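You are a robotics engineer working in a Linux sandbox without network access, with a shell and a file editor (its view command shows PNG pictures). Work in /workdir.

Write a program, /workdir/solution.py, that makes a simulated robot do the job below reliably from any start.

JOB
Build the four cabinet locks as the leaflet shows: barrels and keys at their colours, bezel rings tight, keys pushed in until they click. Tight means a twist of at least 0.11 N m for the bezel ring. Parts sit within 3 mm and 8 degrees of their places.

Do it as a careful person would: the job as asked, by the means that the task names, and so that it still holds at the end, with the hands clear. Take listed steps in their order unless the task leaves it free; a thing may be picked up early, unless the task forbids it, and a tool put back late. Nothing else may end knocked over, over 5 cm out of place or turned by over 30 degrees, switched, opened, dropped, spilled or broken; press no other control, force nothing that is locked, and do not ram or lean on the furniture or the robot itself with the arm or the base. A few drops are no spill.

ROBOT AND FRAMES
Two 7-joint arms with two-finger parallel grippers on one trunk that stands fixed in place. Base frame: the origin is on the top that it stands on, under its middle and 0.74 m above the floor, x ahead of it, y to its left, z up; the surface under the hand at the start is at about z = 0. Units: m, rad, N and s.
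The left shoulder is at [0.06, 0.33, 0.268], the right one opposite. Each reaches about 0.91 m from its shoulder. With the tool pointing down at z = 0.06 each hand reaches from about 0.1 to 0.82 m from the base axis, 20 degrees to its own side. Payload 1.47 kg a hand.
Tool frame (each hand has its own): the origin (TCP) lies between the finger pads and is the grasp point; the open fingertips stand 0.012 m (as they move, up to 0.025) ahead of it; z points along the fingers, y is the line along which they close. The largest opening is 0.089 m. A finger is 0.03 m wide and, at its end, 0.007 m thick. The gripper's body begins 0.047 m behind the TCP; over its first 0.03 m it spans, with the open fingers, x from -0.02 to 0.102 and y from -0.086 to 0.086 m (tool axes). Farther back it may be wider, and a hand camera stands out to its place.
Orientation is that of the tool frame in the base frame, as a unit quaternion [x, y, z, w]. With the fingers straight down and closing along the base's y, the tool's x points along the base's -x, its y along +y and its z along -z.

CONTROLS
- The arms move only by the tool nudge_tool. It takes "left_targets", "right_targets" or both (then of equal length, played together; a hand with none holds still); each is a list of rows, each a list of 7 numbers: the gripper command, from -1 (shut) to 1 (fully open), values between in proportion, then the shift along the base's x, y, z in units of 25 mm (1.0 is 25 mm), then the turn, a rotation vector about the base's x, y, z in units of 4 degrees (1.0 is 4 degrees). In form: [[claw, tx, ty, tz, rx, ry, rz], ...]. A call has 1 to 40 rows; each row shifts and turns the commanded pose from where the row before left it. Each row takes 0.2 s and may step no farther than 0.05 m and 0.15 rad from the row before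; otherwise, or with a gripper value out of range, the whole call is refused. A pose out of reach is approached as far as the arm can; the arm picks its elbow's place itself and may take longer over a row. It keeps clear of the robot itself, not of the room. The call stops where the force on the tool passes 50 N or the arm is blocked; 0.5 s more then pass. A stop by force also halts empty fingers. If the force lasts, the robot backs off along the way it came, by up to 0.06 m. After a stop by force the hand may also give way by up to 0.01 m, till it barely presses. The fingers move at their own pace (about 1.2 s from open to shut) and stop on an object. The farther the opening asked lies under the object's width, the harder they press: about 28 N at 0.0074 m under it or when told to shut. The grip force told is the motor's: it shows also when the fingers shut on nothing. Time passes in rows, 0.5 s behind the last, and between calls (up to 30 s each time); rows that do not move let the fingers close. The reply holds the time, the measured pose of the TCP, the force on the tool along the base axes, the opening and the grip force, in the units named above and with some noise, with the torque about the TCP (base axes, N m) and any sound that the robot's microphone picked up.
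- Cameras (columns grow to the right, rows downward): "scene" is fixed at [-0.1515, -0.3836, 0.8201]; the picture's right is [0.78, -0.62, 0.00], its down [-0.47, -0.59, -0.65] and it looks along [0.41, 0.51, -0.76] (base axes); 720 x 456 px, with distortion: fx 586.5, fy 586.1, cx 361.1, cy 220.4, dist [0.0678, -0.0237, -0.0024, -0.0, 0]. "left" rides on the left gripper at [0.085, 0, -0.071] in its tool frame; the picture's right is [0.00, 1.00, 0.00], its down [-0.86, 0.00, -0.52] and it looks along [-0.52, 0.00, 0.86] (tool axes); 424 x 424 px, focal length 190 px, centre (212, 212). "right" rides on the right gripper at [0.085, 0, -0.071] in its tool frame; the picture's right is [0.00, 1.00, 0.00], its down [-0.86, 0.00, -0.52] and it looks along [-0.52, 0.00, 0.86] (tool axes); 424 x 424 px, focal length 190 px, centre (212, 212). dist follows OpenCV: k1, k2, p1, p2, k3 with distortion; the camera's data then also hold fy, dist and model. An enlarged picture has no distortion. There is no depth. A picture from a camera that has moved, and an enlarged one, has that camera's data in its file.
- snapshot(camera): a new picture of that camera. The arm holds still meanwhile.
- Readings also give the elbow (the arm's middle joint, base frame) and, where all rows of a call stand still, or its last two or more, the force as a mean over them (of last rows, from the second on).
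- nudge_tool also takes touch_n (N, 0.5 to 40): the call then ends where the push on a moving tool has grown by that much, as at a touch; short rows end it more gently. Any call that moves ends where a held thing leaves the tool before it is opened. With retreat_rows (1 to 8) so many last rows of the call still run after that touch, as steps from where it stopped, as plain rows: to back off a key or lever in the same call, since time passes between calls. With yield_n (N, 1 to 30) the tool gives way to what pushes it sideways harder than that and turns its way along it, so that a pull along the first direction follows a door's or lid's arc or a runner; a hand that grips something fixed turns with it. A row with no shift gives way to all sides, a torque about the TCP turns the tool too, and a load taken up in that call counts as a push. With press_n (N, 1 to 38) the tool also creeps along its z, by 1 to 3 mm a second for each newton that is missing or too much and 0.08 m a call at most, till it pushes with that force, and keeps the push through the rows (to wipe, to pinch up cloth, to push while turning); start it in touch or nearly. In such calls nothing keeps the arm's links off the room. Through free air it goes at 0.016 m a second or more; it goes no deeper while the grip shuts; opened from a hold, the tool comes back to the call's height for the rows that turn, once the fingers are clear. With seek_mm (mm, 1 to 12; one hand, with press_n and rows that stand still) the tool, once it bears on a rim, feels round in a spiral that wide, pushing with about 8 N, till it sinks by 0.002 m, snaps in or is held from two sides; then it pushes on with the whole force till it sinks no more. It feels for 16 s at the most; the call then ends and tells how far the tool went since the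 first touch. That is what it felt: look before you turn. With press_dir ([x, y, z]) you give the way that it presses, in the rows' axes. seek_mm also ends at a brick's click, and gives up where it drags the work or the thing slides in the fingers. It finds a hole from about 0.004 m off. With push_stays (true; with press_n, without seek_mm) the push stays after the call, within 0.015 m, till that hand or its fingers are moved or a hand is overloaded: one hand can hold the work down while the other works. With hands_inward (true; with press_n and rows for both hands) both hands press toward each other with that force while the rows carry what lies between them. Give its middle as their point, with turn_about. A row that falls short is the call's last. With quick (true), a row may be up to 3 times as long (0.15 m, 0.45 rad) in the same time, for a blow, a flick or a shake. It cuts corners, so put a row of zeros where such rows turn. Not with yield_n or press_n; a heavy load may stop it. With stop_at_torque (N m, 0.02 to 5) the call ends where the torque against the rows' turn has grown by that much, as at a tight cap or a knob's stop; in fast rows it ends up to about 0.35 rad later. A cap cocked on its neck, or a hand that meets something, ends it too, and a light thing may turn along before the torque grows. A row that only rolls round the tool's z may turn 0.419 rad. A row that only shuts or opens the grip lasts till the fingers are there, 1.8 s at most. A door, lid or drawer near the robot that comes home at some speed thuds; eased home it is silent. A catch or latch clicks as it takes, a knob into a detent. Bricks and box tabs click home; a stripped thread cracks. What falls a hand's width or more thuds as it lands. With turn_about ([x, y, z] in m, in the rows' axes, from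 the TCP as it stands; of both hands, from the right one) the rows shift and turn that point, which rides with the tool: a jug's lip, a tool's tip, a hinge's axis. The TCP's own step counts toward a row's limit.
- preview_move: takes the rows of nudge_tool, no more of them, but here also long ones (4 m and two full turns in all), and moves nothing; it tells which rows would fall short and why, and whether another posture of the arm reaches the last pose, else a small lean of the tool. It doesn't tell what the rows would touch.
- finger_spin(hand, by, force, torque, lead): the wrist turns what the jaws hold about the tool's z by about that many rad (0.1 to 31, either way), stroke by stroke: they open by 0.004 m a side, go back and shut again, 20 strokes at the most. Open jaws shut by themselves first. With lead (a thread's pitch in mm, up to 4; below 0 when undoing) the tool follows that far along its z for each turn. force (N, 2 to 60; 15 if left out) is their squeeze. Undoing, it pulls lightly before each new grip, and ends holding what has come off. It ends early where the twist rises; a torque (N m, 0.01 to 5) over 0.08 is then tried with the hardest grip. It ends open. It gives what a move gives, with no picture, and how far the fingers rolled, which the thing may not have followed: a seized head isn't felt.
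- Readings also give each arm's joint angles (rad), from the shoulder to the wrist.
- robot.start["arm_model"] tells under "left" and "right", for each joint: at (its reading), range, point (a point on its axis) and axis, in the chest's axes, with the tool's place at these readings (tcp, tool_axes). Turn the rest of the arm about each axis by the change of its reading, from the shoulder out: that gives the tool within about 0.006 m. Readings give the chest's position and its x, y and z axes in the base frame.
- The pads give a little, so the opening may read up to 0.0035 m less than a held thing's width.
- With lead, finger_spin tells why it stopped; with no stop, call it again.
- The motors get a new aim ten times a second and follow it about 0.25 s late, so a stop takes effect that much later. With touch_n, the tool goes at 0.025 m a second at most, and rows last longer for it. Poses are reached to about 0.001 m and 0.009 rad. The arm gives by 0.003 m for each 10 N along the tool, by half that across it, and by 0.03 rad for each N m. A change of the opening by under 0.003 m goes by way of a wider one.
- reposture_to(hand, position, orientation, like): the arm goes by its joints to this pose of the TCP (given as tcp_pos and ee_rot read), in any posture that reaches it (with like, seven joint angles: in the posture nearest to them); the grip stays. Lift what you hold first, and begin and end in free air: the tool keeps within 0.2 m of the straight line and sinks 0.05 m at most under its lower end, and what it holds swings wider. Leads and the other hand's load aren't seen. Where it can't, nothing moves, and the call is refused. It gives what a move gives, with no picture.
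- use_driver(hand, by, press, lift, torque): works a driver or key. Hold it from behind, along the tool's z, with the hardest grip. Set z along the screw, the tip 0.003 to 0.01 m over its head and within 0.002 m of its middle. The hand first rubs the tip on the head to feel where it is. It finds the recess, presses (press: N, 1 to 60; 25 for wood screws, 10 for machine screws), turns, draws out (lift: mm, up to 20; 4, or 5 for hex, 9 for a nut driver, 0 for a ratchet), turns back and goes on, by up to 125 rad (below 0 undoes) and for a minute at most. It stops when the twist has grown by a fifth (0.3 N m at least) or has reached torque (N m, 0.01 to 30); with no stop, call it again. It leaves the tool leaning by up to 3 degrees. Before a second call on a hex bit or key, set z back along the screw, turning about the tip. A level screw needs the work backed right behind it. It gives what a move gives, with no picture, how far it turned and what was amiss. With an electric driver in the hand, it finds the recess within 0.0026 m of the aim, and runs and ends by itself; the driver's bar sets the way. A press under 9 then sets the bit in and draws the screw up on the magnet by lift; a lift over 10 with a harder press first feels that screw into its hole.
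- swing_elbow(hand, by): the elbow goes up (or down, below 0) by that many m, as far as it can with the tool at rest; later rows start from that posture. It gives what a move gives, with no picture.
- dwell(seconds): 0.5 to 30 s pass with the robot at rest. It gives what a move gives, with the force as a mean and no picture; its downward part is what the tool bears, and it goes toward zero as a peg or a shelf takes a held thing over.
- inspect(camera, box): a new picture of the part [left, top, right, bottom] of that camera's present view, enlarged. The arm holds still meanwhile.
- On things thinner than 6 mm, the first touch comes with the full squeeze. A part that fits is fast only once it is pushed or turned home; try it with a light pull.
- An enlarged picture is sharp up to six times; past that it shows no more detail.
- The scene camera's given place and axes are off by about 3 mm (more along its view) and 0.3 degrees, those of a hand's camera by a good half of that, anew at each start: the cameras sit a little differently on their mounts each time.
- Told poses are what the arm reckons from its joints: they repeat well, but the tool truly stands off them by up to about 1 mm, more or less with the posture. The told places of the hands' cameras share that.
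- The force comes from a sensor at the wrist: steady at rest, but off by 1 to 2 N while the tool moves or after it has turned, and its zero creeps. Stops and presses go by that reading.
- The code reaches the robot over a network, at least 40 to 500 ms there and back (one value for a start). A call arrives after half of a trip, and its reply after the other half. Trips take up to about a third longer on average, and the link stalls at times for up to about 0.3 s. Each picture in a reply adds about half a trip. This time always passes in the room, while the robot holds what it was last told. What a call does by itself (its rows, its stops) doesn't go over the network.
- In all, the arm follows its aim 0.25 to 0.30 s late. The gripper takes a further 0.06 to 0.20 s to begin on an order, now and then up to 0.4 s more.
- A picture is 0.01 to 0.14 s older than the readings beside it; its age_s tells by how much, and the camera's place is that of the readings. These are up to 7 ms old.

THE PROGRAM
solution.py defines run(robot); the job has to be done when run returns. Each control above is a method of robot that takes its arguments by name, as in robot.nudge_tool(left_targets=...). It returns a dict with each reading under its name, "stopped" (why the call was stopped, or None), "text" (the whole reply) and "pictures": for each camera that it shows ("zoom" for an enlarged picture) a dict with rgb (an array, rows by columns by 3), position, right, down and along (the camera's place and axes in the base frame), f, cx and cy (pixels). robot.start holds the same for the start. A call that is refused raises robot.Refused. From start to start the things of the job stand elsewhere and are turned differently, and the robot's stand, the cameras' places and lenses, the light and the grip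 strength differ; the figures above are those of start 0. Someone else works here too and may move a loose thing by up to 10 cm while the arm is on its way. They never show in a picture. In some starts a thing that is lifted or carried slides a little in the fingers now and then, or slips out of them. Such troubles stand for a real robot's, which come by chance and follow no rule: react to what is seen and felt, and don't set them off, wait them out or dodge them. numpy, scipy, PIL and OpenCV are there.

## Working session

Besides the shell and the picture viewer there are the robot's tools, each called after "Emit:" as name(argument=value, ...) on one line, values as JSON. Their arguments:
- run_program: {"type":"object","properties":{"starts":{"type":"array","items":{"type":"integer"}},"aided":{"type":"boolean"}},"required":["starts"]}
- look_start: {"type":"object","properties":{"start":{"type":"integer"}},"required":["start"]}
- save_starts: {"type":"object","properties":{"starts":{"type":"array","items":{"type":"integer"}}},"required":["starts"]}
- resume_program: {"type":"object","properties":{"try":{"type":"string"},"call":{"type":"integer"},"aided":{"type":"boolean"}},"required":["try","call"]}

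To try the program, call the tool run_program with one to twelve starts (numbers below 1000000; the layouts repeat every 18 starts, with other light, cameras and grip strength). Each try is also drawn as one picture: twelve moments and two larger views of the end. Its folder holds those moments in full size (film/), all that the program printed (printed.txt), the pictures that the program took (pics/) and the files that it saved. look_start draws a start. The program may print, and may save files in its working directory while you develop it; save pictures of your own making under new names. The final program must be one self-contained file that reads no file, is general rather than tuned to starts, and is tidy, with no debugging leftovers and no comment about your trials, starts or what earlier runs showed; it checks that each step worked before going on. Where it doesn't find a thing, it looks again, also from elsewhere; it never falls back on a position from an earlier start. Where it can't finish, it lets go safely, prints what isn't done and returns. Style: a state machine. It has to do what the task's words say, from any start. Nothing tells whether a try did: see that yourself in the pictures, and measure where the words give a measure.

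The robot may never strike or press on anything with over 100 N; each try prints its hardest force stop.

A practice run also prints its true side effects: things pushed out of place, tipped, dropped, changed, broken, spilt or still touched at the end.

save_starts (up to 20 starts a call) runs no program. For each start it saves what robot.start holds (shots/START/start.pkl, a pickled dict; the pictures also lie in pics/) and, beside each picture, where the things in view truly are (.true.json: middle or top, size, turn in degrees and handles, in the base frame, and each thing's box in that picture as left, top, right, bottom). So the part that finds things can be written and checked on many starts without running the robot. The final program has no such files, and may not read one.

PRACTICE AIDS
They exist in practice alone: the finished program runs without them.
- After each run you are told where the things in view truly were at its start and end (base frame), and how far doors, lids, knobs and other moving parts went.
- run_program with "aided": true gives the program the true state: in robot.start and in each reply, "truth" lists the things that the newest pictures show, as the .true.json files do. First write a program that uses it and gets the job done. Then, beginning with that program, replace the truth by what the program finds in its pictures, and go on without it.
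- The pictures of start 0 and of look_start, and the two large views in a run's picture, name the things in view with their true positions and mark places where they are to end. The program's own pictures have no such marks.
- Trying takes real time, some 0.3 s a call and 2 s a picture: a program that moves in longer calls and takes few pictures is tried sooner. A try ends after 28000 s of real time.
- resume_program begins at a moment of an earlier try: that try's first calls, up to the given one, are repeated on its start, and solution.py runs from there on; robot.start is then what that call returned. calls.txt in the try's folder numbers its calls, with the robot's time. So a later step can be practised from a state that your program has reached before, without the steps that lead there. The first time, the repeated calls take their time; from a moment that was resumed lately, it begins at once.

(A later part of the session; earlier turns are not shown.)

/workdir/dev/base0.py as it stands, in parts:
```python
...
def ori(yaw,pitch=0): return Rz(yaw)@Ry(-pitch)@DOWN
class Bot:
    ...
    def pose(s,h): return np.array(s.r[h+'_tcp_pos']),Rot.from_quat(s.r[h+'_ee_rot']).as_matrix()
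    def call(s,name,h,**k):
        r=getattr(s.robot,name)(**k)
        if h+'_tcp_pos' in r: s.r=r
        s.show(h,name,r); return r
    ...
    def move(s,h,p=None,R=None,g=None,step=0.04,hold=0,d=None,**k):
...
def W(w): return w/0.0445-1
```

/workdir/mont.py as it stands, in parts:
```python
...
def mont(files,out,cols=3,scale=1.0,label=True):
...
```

View /workdir/pics/a.png

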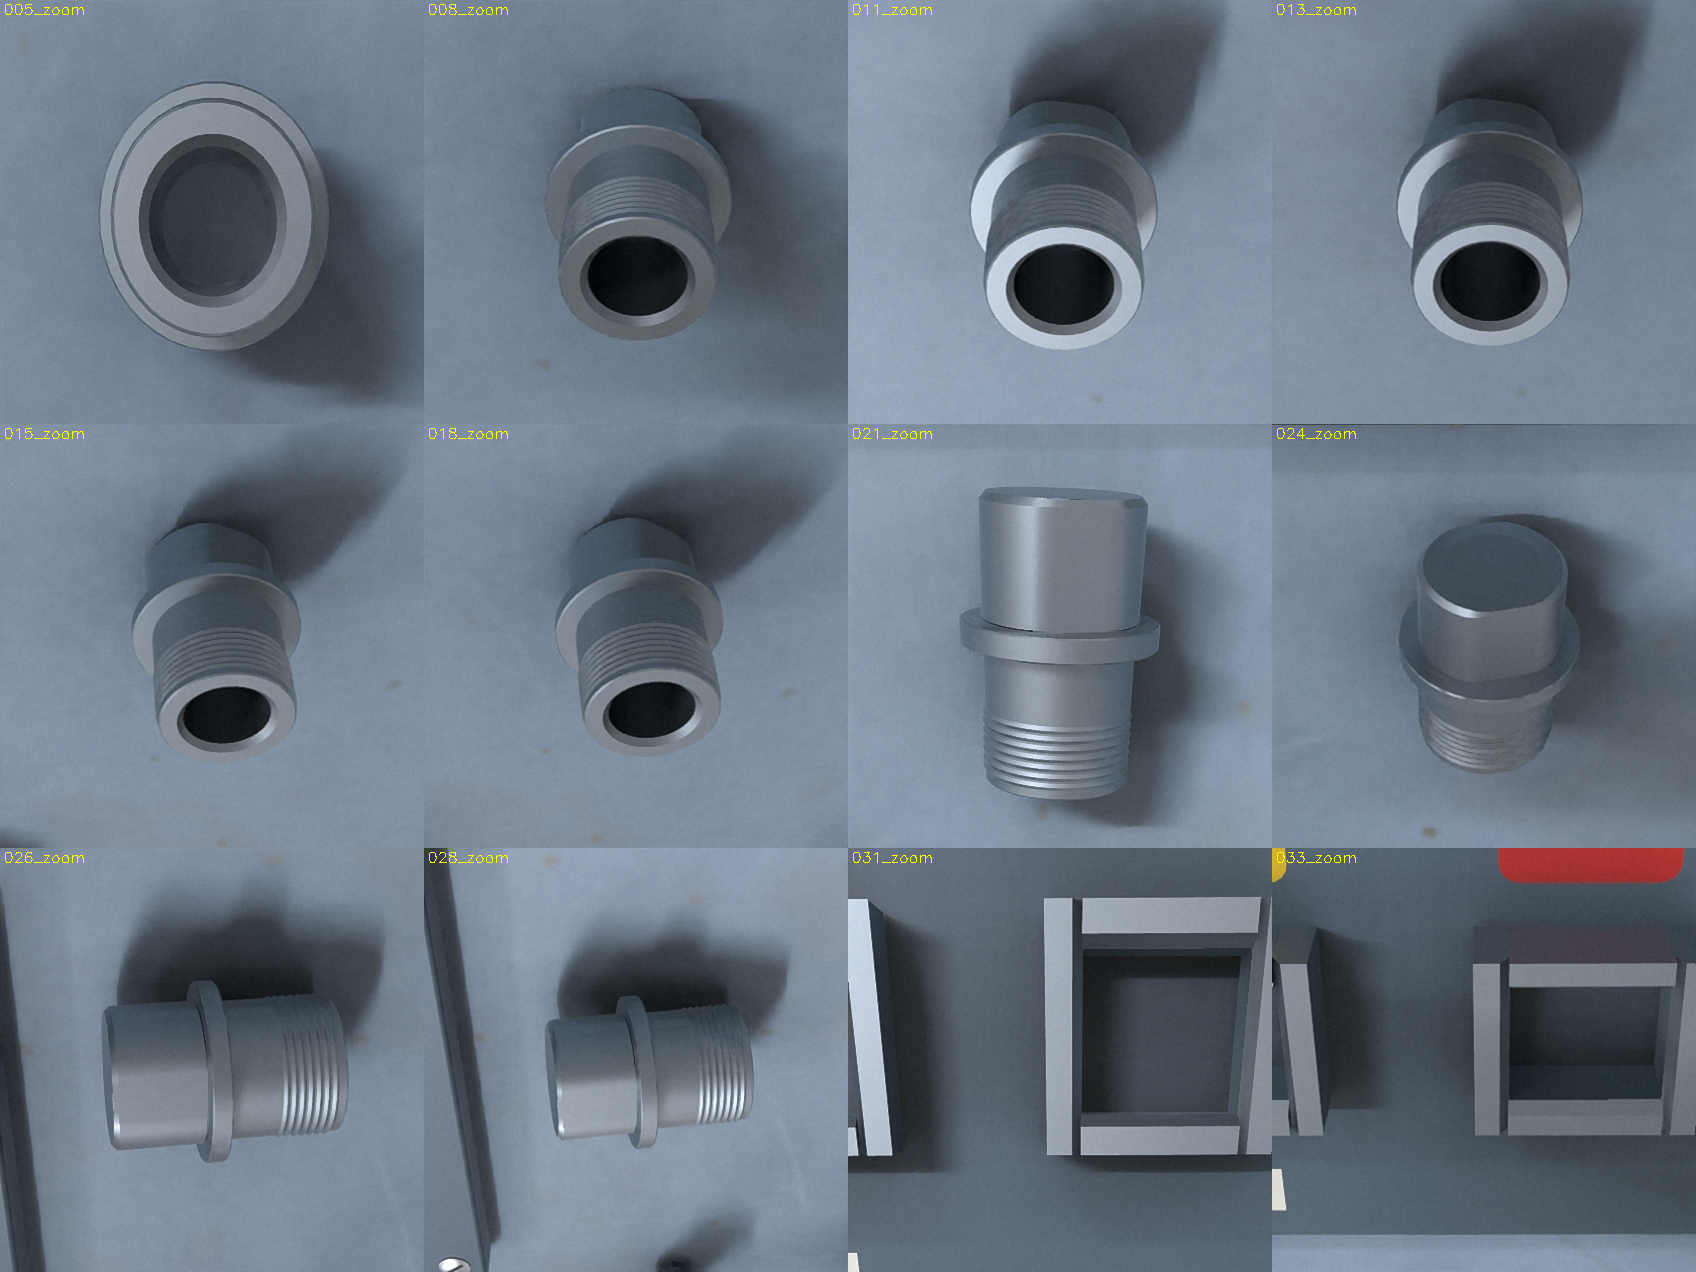

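View /workdir/pics/b.png

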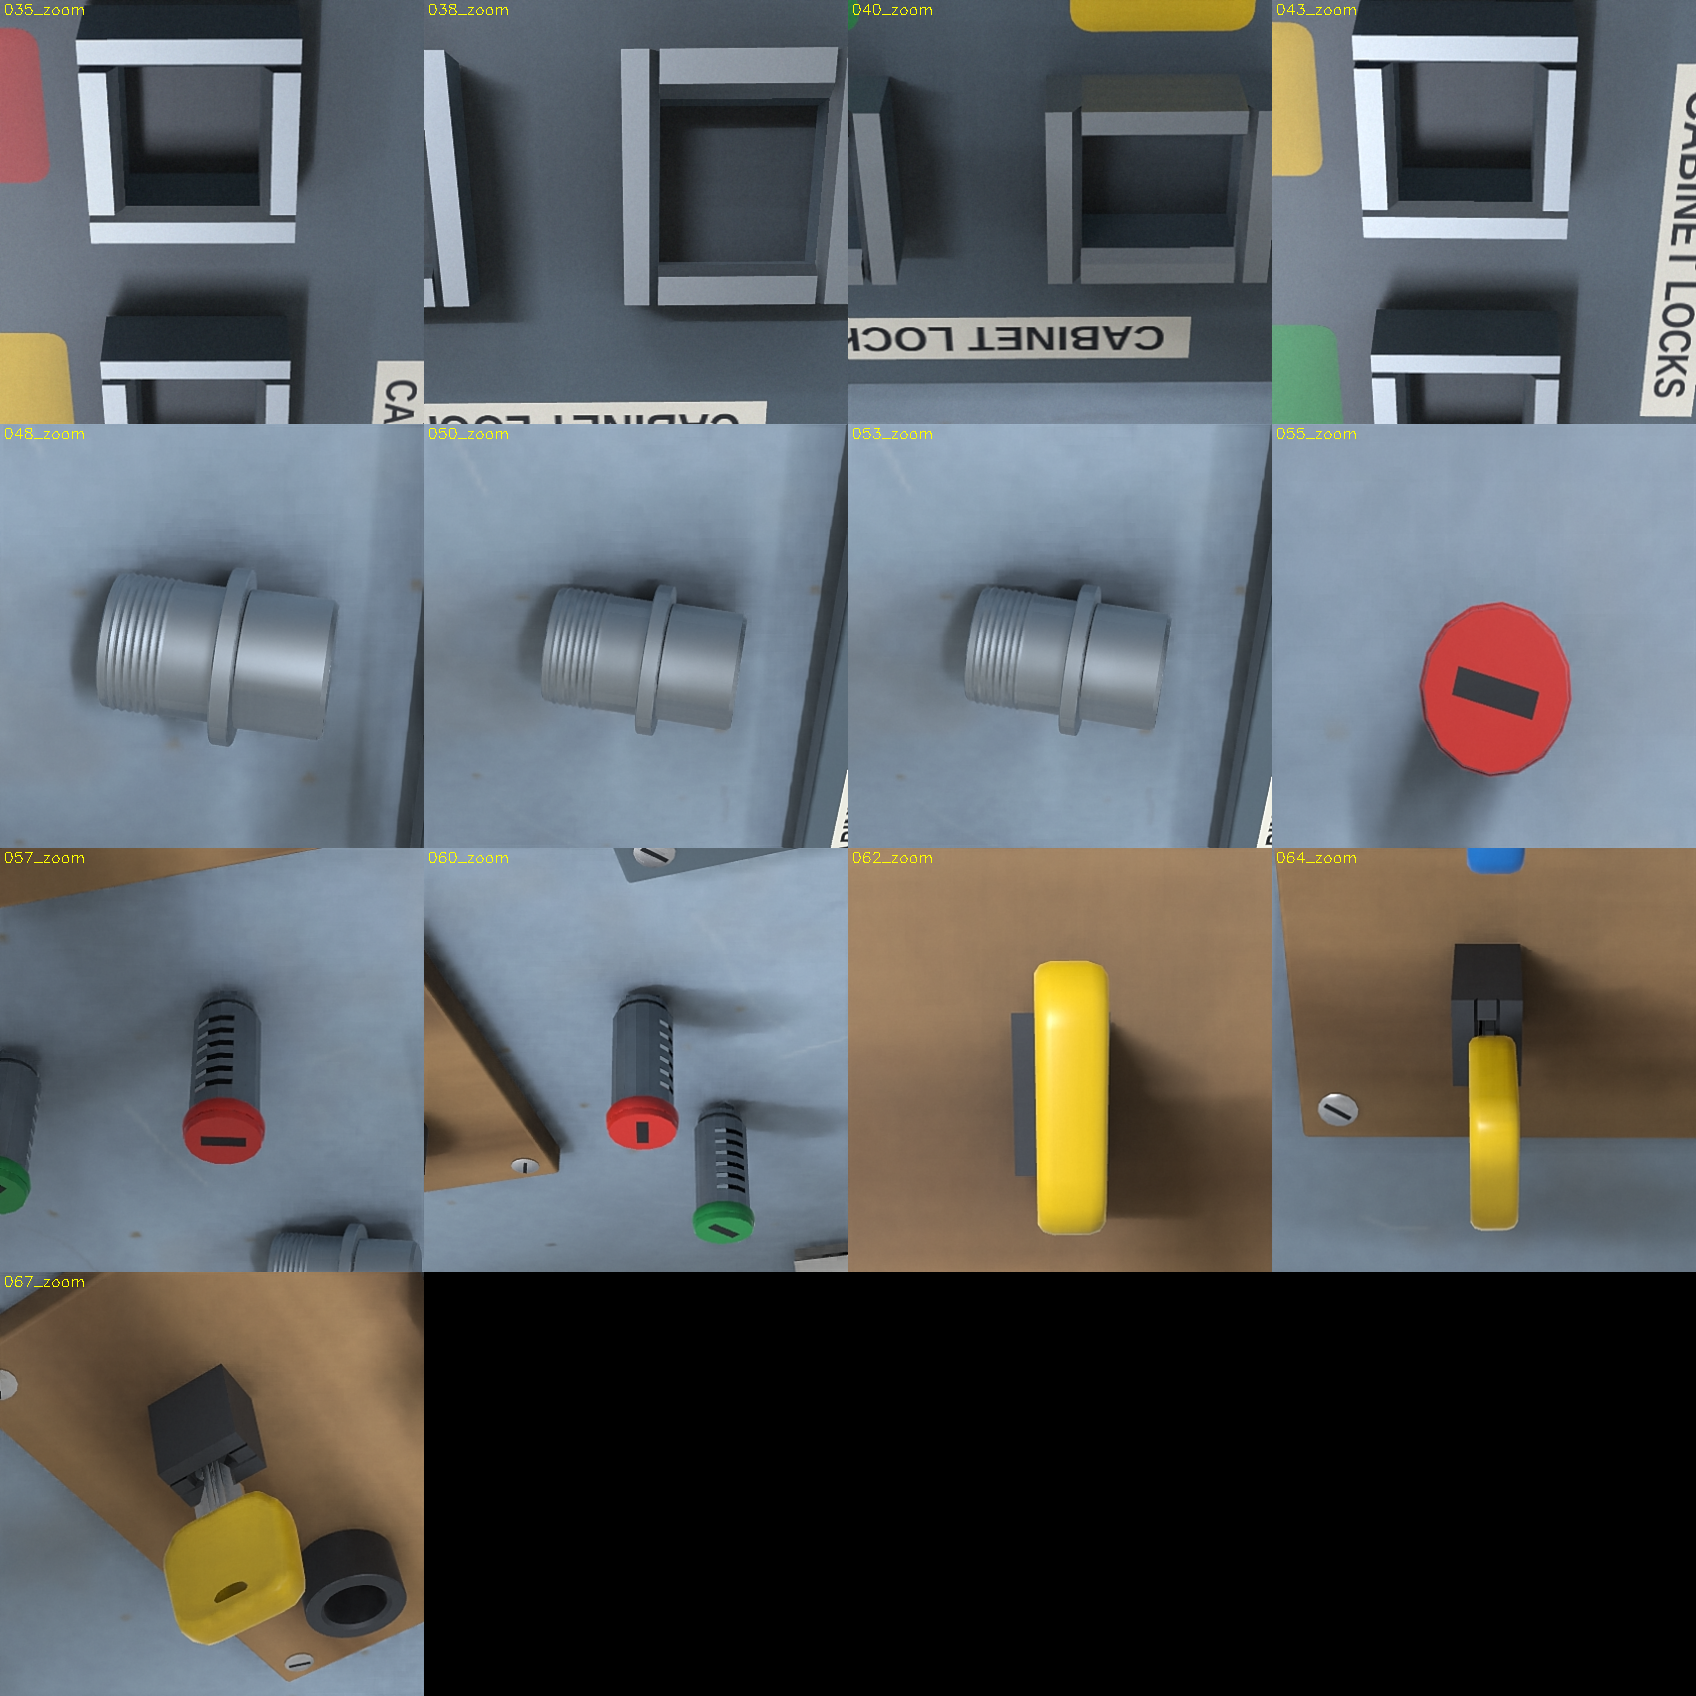

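View /workdir/runs/004_start2/film.png

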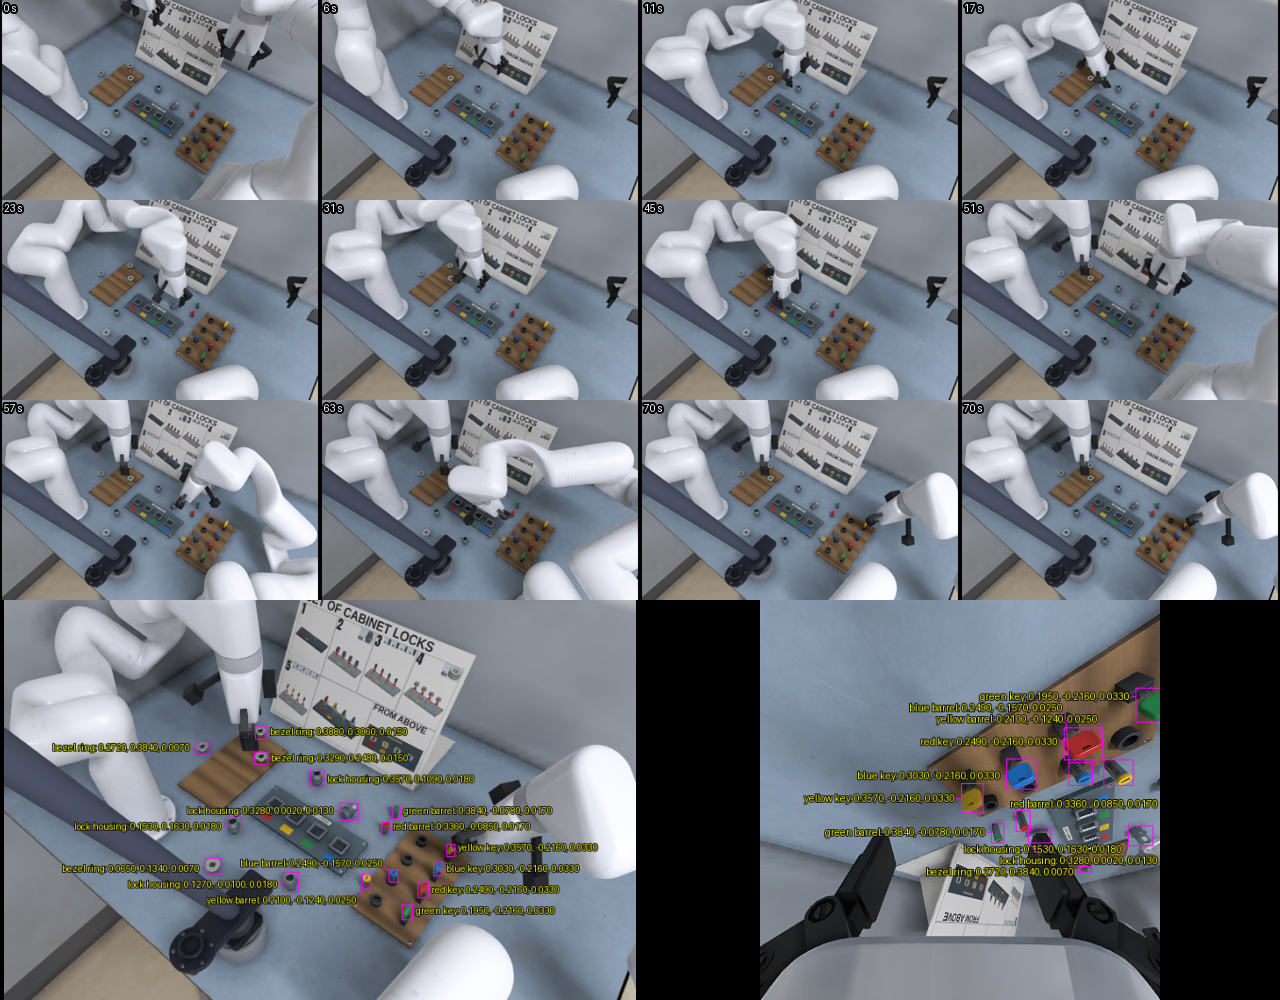

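```bash
cd /workdir; cat > dev/util.py <<'E'
import numpy as np, cv2, json, pickle, glob
np.set_printoptions(precision=4,suppress=True,linewidth=200)
def load(f):
    f=f[:-4] if f.endswith('.png') else f
    d=json.load(open(f+'.json')); d['rgb']=cv2.imread(f+'.png')[:,:,::-1].copy()
    for k in('position','right','down','along'): d[k]=np.array(d[k])
    return d
def proj(p,P):
    A=np.array([p['right'],p['down'],p['along']]); q=(np.asarray(P)-p['position'])@A.T
    x=q[...,0]/q[...,2]; y=q[...,1]/q[...,2]
    if 'dist' in p:
        k1,k2,p1,p2,k3=p['dist']; r=np.minimum(x*x+y*y,1.2); s=1+k1*r+k2*r*r+k3*r**3
        x,y=x*s+2*p1*x*y+p2*(r+2*x*x), y*s+p1*(r+2*y*y)+2*p2*x*y
    return np.stack([p['cx']+p['f']*x,p['cy']+p.get('fy',p['f'])*y],-1)
def ray(p,u):
    x=(u[0]-p['cx'])/p['f']; y=(u[1]-p['cy'])/p.get('fy',p['f'])
    if 'dist' in p: x,y=cv2.undistortPoints(np.array([[[x,y]]]),np.eye(3),np.array(p['dist'],float))[0,0]
    d=p['right']*x+p['down']*y+p['along']; return d/np.linalg.norm(d)
def tri(obs):
    A=0;b=0
    for p,u in obs:
        d=ray(p,u); M=np.eye(3)-np.outer(d,d); A=A+M; b=b+M@p['position']
    return np.linalg.solve(A,b)
def onz(p,u,z):
    d=ray(p,u); return p['position']+d*(z-p['position'][2])/d[2]
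def ortho(p,x0,x1,y0,y1,z,s):
    X,Y=np.meshgrid(np.arange(x1,x0,-s),np.arange(y1,y0,-s),indexing='ij')
    u=proj(p,np.stack([X,Y,X*0+z],-1)).astype(np.float32)
    return cv2.remap(p['rgb'][:,:,::-1],u[...,0]-.5,u[...,1]-.5,cv2.INTER_LINEAR)
E
cat > /tmp/a.py <<'E'
import sys; sys.path[:0]=['/workdir/dev','/workdir']
from util import *; from mont import mont
for i in range(18):
    d=pickle.load(open(f'shots/{i}/start.pkl','rb'))
    print(i,d['left_tcp_pos'],d['left_joint angles'],d['left_elbow'],d['right_tcp_pos'],d['pictures']['scene']['position'],d['pictures']['scene']['f'],d['pictures']['scene'].get('model'),d['pictures']['left']['f'])
ims=[]
for i in (2,7,13,14):
    p=load(f'shots/{i}/pics/000_scene'); o=ortho(p,-0.2,0.9,-0.8,0.8,0,0.002)
    for k in range(0,800,50): cv2.line(o,(k,0),(k,600),(0,255,255),1); cv2.putText(o,f'{0.8-k*.002:.1f}',(k,12),0,.4,(0,0,255))
    for k in range(0,550,50): cv2.line(o,(0,k),(800,k),(0,255,255),1); cv2.putText(o,f'{0.9-k*.002:.1f}',(0,k),0,.4,(0,0,255))
    ims.append(o)
mont(ims,'pics/a.png',2)
E
python3 /tmp/a.py
```

```text
0 [0.3799, 0.0941, 0.3352] [0.75, -0.279, -0.098, 2.019, -0.028, 1.398, -2.482] [0.041, 0.355, 0.564] [0.4045, -0.2236, 0.3136] [-0.1515 -0.3836  0.8201] 586.5 radial 190.2
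1 [0.3714, 0.1237, 0.3304] [1.065, -0.391, -0.389, 2.101, -0.147, 1.407, -2.416] [0.0451, 0.398, 0.557] [0.357, -0.1608, 0.3202] [-0.0022  0.0962  1.0056] 593.7 radial 190.2
2 [0.4134, 0.2076, 0.305] [0.663, -0.372, -0.278, 2.173, -0.103, 1.33, -2.712] [0.022, 0.378, 0.559] [0.4354, -0.1563, 0.2865] [-0.1647 -0.3145  0.8075] 534.7 radial 190.2
3 [0.4453, 0.1259, 0.2714] [0.709, -0.14, -0.208, 2.063, -0.031, 1.215, -2.628] [0.0751, 0.332, 0.5649] [0.3676, -0.1356, 0.3267] [-0.111  -0.3839  0.7799] 599.6 radial 190.2
4 [0.3775, 0.1033, 0.3033] [0.778, -0.305, -0.138, 2.133, -0.044, 1.311, -2.485] [0.0381, 0.3621, 0.5631] [0.4713, -0.393, 0.2834] [-0.3019  0.3155  0.8261] 577.5 radial 190.2
5 [0.3875, 0.0575, 0.3023] [0.62, -0.185, 0.068, 2.026, 0.014, 1.295, -2.461] [0.056, 0.3282, 0.5662] [0.397, -0.3922, 0.3007] [ 0.0921 -0.1147  1.0274] 600.8 radial 190.2
6 [0.4592, 0.0597, 0.2408] [0.501, 0.033, 0.096, 1.965, -0.003, 1.143, -2.543] [0.112, 0.296, 0.5591] [0.3872, -0.2539, 0.3095] [-0.2509 -0.4882  0.7902] 614.3 radial 190.2
7 [0.4628, -0.0021, 0.2913] [0.487, 0.152, 0.222, 1.679, -0.035, 1.314, -2.428] [0.1379, 0.276, 0.5501] [0.4281, -0.4769, 0.252] [ 0.0483 -0.0946  1.0222] 622.1 radial 190.2
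8 [0.4031, 0.2269, 0.3145] [0.642, -0.429, -0.283, 2.19, -0.12, 1.368, -2.728] [0.0081, 0.3869, 0.5552] [0.418, -0.1988, 0.2708] [ 0.0083 -0.3994  0.8583] 527.3 radial 190.2
9 [0.3877, 0.0567, 0.3381] [0.621, -0.178, 0.066, 1.916, 0.012, 1.401, -2.456] [0.057, 0.3269, 0.566] [0.4029, -0.2277, 0.2794] [-0.0544  0.1437  1.0044] 611.7 radial 190.2
10 [0.4629, -0.0146, 0.2477] [0.524, 0.192, 0.204, 1.752, -0.042, 1.201, -2.405] [0.147, 0.268, 0.5461] [0.4575, -0.4172, 0.2848] [-0.03   -0.015   1.0269] 499.8 radial 190.2
11 [0.3826, 0.0837, 0.2861] [0.73, -0.244, -0.068, 2.128, -0.017, 1.257, -2.473] [0.047, 0.3461, 0.5649] [0.4093, -0.2154, 0.2723] [-0.2039 -0.4378  0.8474] 622.1 radial 190.2
12 [0.4562, 0.0792, 0.25] [0.461, -0.014, 0.103, 1.995, 0.002, 1.162, -2.576] [0.0999, 0.304, 0.5618] [0.3904, -0.2484, 0.2833] [-0.0437 -0.0048  0.9283] 559.7 radial 190.2
13 [0.4271, 0.1779, 0.3025] [0.686, -0.286, -0.257, 2.11, -0.075, 1.311, -2.683] [0.0421, 0.3621, 0.563] [0.3562, -0.1627, 0.3263] [-0.0607  0.051   1.3379] 622.1 radial 190.2
14 [0.4617, 0.0305, 0.258] [0.407, 0.091, 0.244, 1.85, -0.023, 1.206, -2.482] [0.1259, 0.2877, 0.5549] [0.3707, -0.2766, 0.3182] [-0.084   0.066   1.3703] 622.1 radial 190.2
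15 [0.3686, 0.1303, 0.3082] [1.07, -0.417, -0.408, 2.182, -0.164, 1.349, -2.414] [0.0423, 0.4061, 0.5551] [0.3926, -0.2438, 0.321] [-0.0764 -0.4089  0.8877] 470.9 radial 190.2
16 [0.3894, 0.0454, 0.3057] [0.705, -0.15, 0.009, 1.981, -0.002, 1.309, -2.429] [0.0659, 0.324, 0.5659] [0.374, -0.2717, 0.299] [-0.1052 -0.4159  0.8579] 543.0 radial 190.2
17 [0.4285, 0.175, 0.2749] [0.681, -0.269, -0.253, 2.175, -0.07, 1.229, -2.681] [0.0461, 0.358, 0.5638] [0.4301, -0.1712, 0.2883] [-0.0827 -0.2785  0.8753] 537.0 radial 190.2
```

View /workdir/pics/a.png

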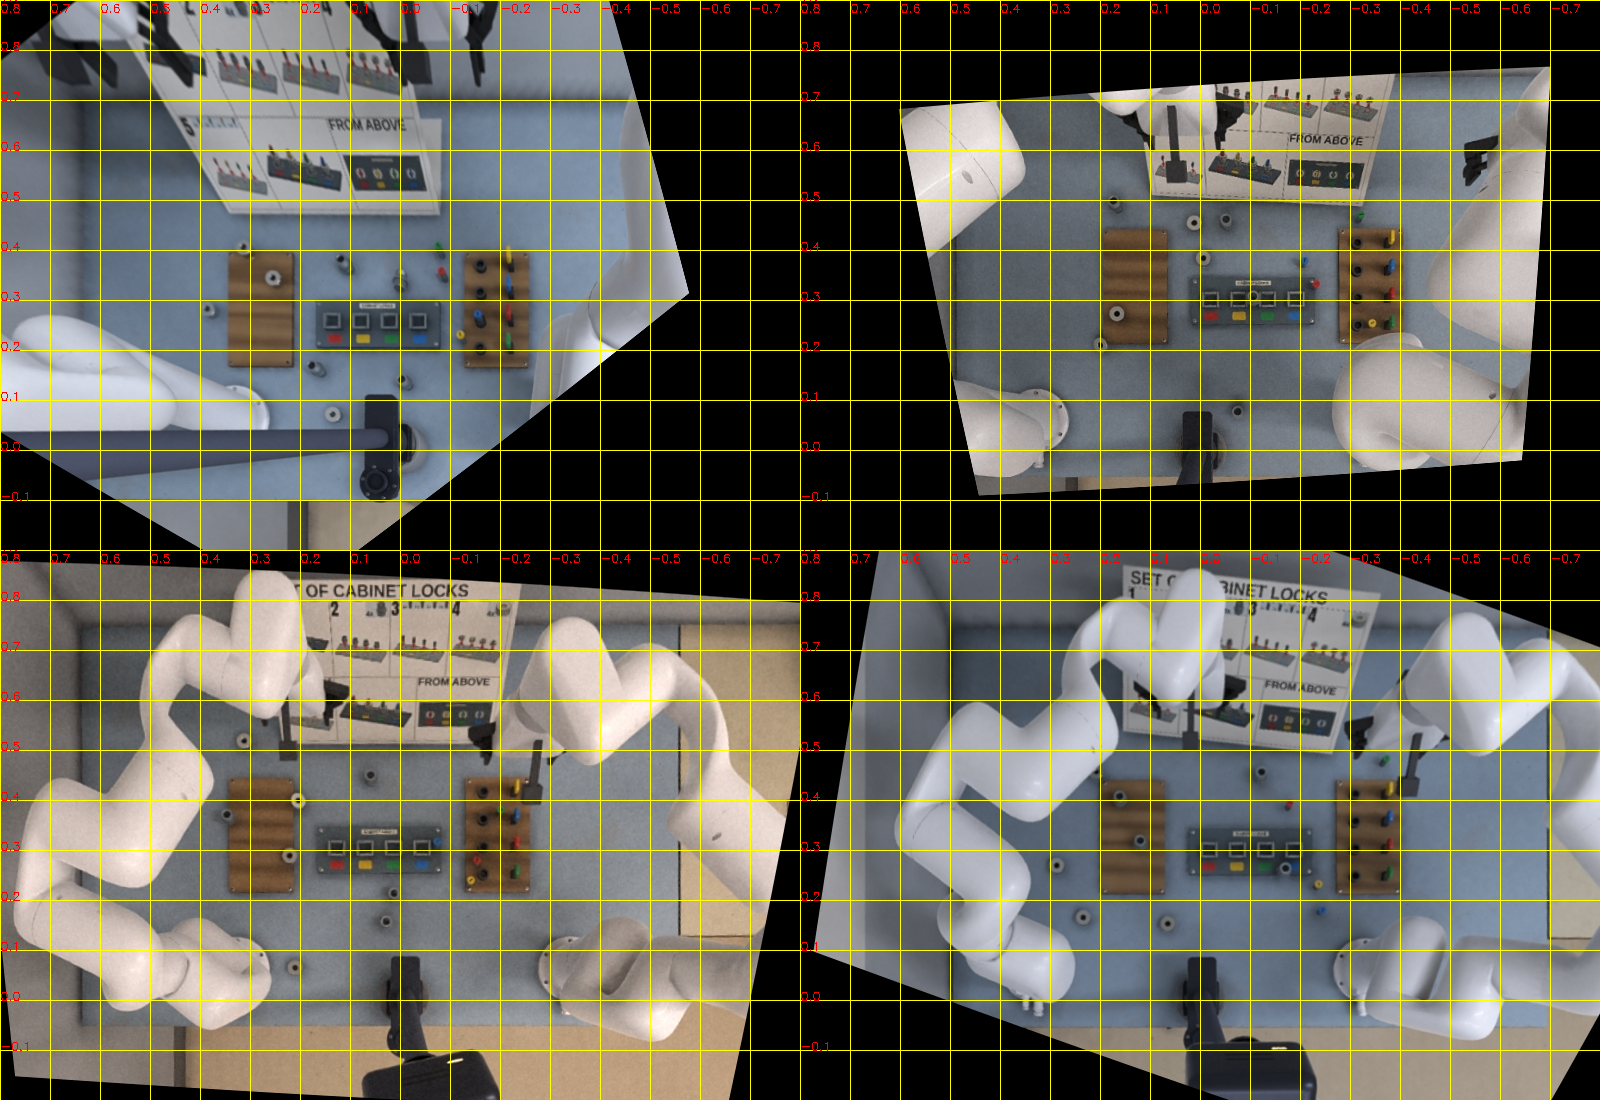

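```bash
cd /workdir; cat >> dev/base0.py <<'E'
class Kin:
    def __init__(s,start,h):
        m=start['arm_model'][h]; o=np.array(start['chest position'])
        s.at=np.array(m['at']); s.lim=np.array(m['range']); s.pt=np.array(m['point'])+o; s.ax=np.array(m['axis']); s.tcp=np.array(m['tcp'])+o; s.R=np.array(m['tool_axes']).T
    def fk(s,q):
        R=np.eye(3); t=np.zeros(3); P=[];A=[]
        for i in range(7):
            P.append(R@s.pt[i]+t); A.append(R@s.ax[i])
            S=cv2.Rodrigues(s.ax[i]*(q[i]-s.at[i]))[0]
            t=t+R@(s.pt[i]-S@s.pt[i]); R=R@S
        return R@s.tcp+t,R@s.R,np.array(P),np.array(A)
    def ik(s,p,R,q,q3=0):
        q=np.array(q,float); q[2]=q3; f=[0,1,3,4,5,6]
        for it in range(100):
            p0,R0,P,A=s.fk(q); e=np.r_[p-p0,0.3*Rot.from_matrix(R@R0.T).as_rotvec()]
            if np.linalg.norm(e)<1e-5: break
            J=np.vstack([np.cross(A,p0-P).T,0.3*A.T])[:,f]
            d=np.linalg.solve(J.T@J+1e-5*np.eye(6),J.T@e); q[f]+=d*min(1,0.3/abs(d).max())
        return q
E
cat dev/base0.py - > solution.py <<'E'
def run(robot):
    b=Bot(robot); K={h:Kin(robot.start,h) for h in('left','right')}
    def J(h): print('   q',b.r[h+'_joint angles'],'fk err',K[h].fk(b.r[h+'_joint angles'])[0]-b.pose(h)[0])
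    def rep(h,p,R,q3=0):
        q=K[h].ik(np.array(p),R,b.r[h+'_joint angles'],q3); q[6]=(q[6]+np.pi)%(2*np.pi)-np.pi; print('want',q)
        try: b.call('reposture_to',h,hand=h,position=list(p),orientation=Rot.from_matrix(R).as_quat().tolist(),like=q.tolist())
        except robot.Refused as e: print('refused',e)
        J(h)
    def prev(h,way):
        p0,R0=b.pose(h); rows=[]
        for p,R in way:
            rows.append([0.,*((np.array(p)-p0)/0.025),*(Rot.from_matrix(R@R0.T).as_rotvec(degrees=True)/4)]); p0,R0=np.array(p),R
        r=robot.preview_move(**{h+'_targets':np.array(rows).tolist()}); print('PREV',h,way[-1][0],{k:v for k,v in r.items() if k in('text',)},list(r.keys()))
    rep('left',[0.35,0.35,0.25],ori(90))
    rep('right',[0.35,-0.4,0.1],ori(-90))
    for w in (0.089,0.06,0.04,0.03,0.02,0.01,0.0):
        b.move('right',[0.35,-0.4,0.035],ori(-90),g=W(w),hold=4)
        b.move('right',d=[0,0,-0.03],step=0.001,touch_n=3)
        b.move('right',d=[0,0,0.01])
    for p,y in (([0.3,-0.1,0.12],-90),([0.3,0.1,0.12],-180),([0.3,0.1,0.12],0),([0.25,-0.25,0.12],0),([0.25,-0.25,0.12],-170),([0.15,0.1,0.12],-170),([0.35,-0.4,0.12],-90)):
        b.move('right',[*b.pose('right')[0][:2],0.12]);b.move('right',p,ori(y)); J('right')
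    for P in ([0.021,0.224],[0.061,0.215],[0.065,0.134],[0.072,0.098],[0.078,0.015],[0.076,-0.071],[0.083,-0.217]):
        prev('right',[([0.25,P[1]/2,0.15],ori(-170)),([*P,0.1],ori(-180)),([*P,0.04],ori(-180))])
        prev('left',[([0.25,P[1]/2,0.15],ori(170)),([*P,0.1],ori(180)),([*P,0.04],ori(180))])
    sc=robot.start['pictures']['scene']; P=np.array([0.35,-0.15,0.25]); v=P-sc['position']; D=np.linalg.norm(v); v/=D
    z=np.array([0,1,0.]); z-=v*(z@v); z/=np.linalg.norm(z); a=np.cross(v,z)
    def shot(P,w):
        q=np.array([sc['right'],sc['down'],sc['along']])@(P-sc['position']); u=np.array([sc['cx'],sc['cy']])+sc['f']*q[:2]/q[2]
        robot.inspect(camera='scene',box=[int(u[0]-w*1.5),int(u[1]-w),int(u[0]+w*1.5),int(u[1]+w)])
    out=[]
    for R in (np.array([-v,np.cross(z,-v),z]).T,np.array([np.cross(v,z),v,z]).T):
        rep('right',P,R)
        for w in (0.04,0.0):
            b.move('right',g=W(w),hold=6); shot(P-z*0.08,100); out.append(b.pose('right'))
    pickle.dump(out,open('poses.pkl','wb'))
E
```

```text
(no output)
```

Emit:
run_program(starts=[13], aided=true)

```text
start 13: the program ran to its end; ended at 120 s after 61 calls; force stops 0; side effects: none; picture: runs/005_start13/film.png
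truly, at the start (base frame, m): lock housing middle [0.356, 0.344, 0.026], turned -61.0 degrees; red barrel middle [0.267, -0.141, 0.025], turned 71.0 degrees; lock housing middle [0.149, 0.035, 0.018], turned -147.0 degrees; yellow barrel middle [0.228, -0.129, 0.025], turned -138.0 degrees; lock housing middle [0.435, 0.066, 0.018], turned 164.0 degrees; green barrel middle [0.365, -0.187, 0.025], turned 135.0 degrees; lock housing middle [0.204, 0.019, 0.018], turned -133.0 degrees; blue barrel middle [0.302, -0.064, 0.027], turned 52.0 degrees; bezel ring middle [0.061, 0.215, 0.007], turned 66.0 degrees; red key middle [0.299, -0.216, 0.033], turned -90.0 degrees; bezel ring middle [0.282, 0.225, 0.015], turned 131.0 degrees; yellow key middle [0.407, -0.216, 0.033], turned -90.0 degrees; bezel ring middle [0.391, 0.21, 0.012], turned -89.0 degrees; green key middle [0.245, -0.216, 0.033], turned -90.0 degrees; bezel ring middle [0.511, 0.316, 0.007], turned -92.0 degrees; blue key middle [0.353, -0.216, 0.033], turned -90.0 degrees
truly, at the end (base frame, m): lock housing middle [0.356, 0.344, 0.026], turned -61.0 degrees; red barrel middle [0.267, -0.141, 0.025], turned 71.0 degrees; lock housing middle [0.149, 0.035, 0.018], turned -147.0 degrees; yellow barrel middle [0.228, -0.129, 0.025], turned -138.0 degrees; lock housing middle [0.435, 0.066, 0.018], turned 164.0 degrees; green barrel middle [0.365, -0.187, 0.025], turned 135.0 degrees; lock housing middle [0.204, 0.019, 0.018], turned -133.0 degrees; blue barrel middle [0.302, -0.064, 0.027], turned 52.0 degrees; bezel ring middle [0.061, 0.215, 0.007], turned 66.0 degrees; red key middle [0.299, -0.216, 0.033], turned -90.0 degrees; bezel ring middle [0.282, 0.225, 0.015], turned 131.0 degrees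; yellow key middle [0.407, -0.216, 0.033], turned -90.0 degrees; bezel ring middle [0.391, 0.21, 0.012], turned -89.0 degrees; green key middle [0.245, -0.216, 0.033], turned -90.0 degrees; bezel ring middle [0.511, 0.316, 0.007], turned -92.0 degrees; blue key middle [0.353, -0.216, 0.033], turned -90.0 degrees
: 'every row is in reach'} ['stopped', 'text', 'every row is in reach', 'truth', 'pictures']
PREV left [0.072, 0.098, 0.04] {'text': 'every row is in reach'} ['stopped', 'text', 'every row is in reach', 'truth', 'pictures']
PREV right [0.078, 0.015, 0.04] {'text': 'every row is in reach'} ['stopped', 'text', 'every row is in reach', 'truth', 'pictures']
PREV left [0.078, 0.015, 0.04] {'text': 'every row is in reach'} ['stopped', 'text', 'every row is in reach', 'truth', 'pictures']
PREV right [0.076, -0.071, 0.04] {'text': 'every row is in reach'} ['stopped', 'text', 'every row is in reach', 'truth', 'pictures']
PREV left [0.076, -0.071, 0.04] {'text': 'every row is in reach'} ['stopped', 'text', 'every row is in reach', 'truth', 'pictures']
PREV right [0.083, -0.217, 0.04] {'text': "right hand would fall short: row 2, 3 (row 2: the arm would meet the robot's body; short by 0.072 m and 0.07 rad; no clear posture reaches the last pose from here; it does with the tool turned by [-0.192, -0.192, 0.0] rad about the base axes)"} ['stopped', 'text', 'right hand would fall short', 'truth', 'pictures']
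PREV left [0.083, -0.217, 0.04] {'text': "left hand would fall short: row 2, 3 (row 2: the arm would meet the robot's body; short by 0.042 m and 0.035 rad; no clear posture reaches the last pose from here)"} ['stopped', 'text', 'left hand would fall short', 'truth', 'pictures']
want [-0.2196 -0.3261  0.      2.7774  1.3471  1.5472 -2.8274]
102.2 reposture_to right [0.3502, -0.1503, 0.25] [-26.06  67.12  65.64] F [-0.3, 0.2, 0.3] T [-0.02, 0.05, -0.01] w 0.0 22.3 None []
   q [-0.23, -0.325, 0.01, 2.775, 1.346, 1.552, -2.829] fk err [-0.0003  0.0004  0.0003]
105.4 nudge_tool right [0.3501, -0.1503, 0.2496] [-26.02  67.19  65.74] F [-0.3, 0.2, 0.1] T [0.01, 0.05, -0.01] w 0.0399 0.1 None []
109.2 nudge_tool right [0.3501, -0.1503, 0.2496] [-26.02  67.19  65.74] F [-0.7, 0.3, 0.0] T [0.02, 0.04, -0.06] w 0.0 22.5 None []
want [-0.2195 -0.3261  0.      2.7772  1.3472  1.5473 -1.2563]
112.8 reposture_to right [0.3501, -0.15, 0.2495] [-179.97   20.35  -80.19] F [0.0, 0.3, -0.5] T [0.06, 0.01, 0.04] w 0.0 22.4 None []
   q [-0.211, -0.323, -0.009, 2.775, 1.346, 1.545, -1.253] fk err [ 0.0006 -0.0004  0.0005]
116.0 nudge_tool right [0.3502, -0.15, 0.2495] [-179.88   20.43  -80.17] F [-0.3, -0.2, -0.3] T [0.06, 0.01, 0.0] w 0.0399 0.0 None []
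119.6 nudge_tool right [0.3502, -0.15, 0.2495] [-179.88   20.43  -80.17] F [-0.4, -0.3, -0.4] T [0.07, 0.0, -0.01] w 0.0 22.4 None []
```

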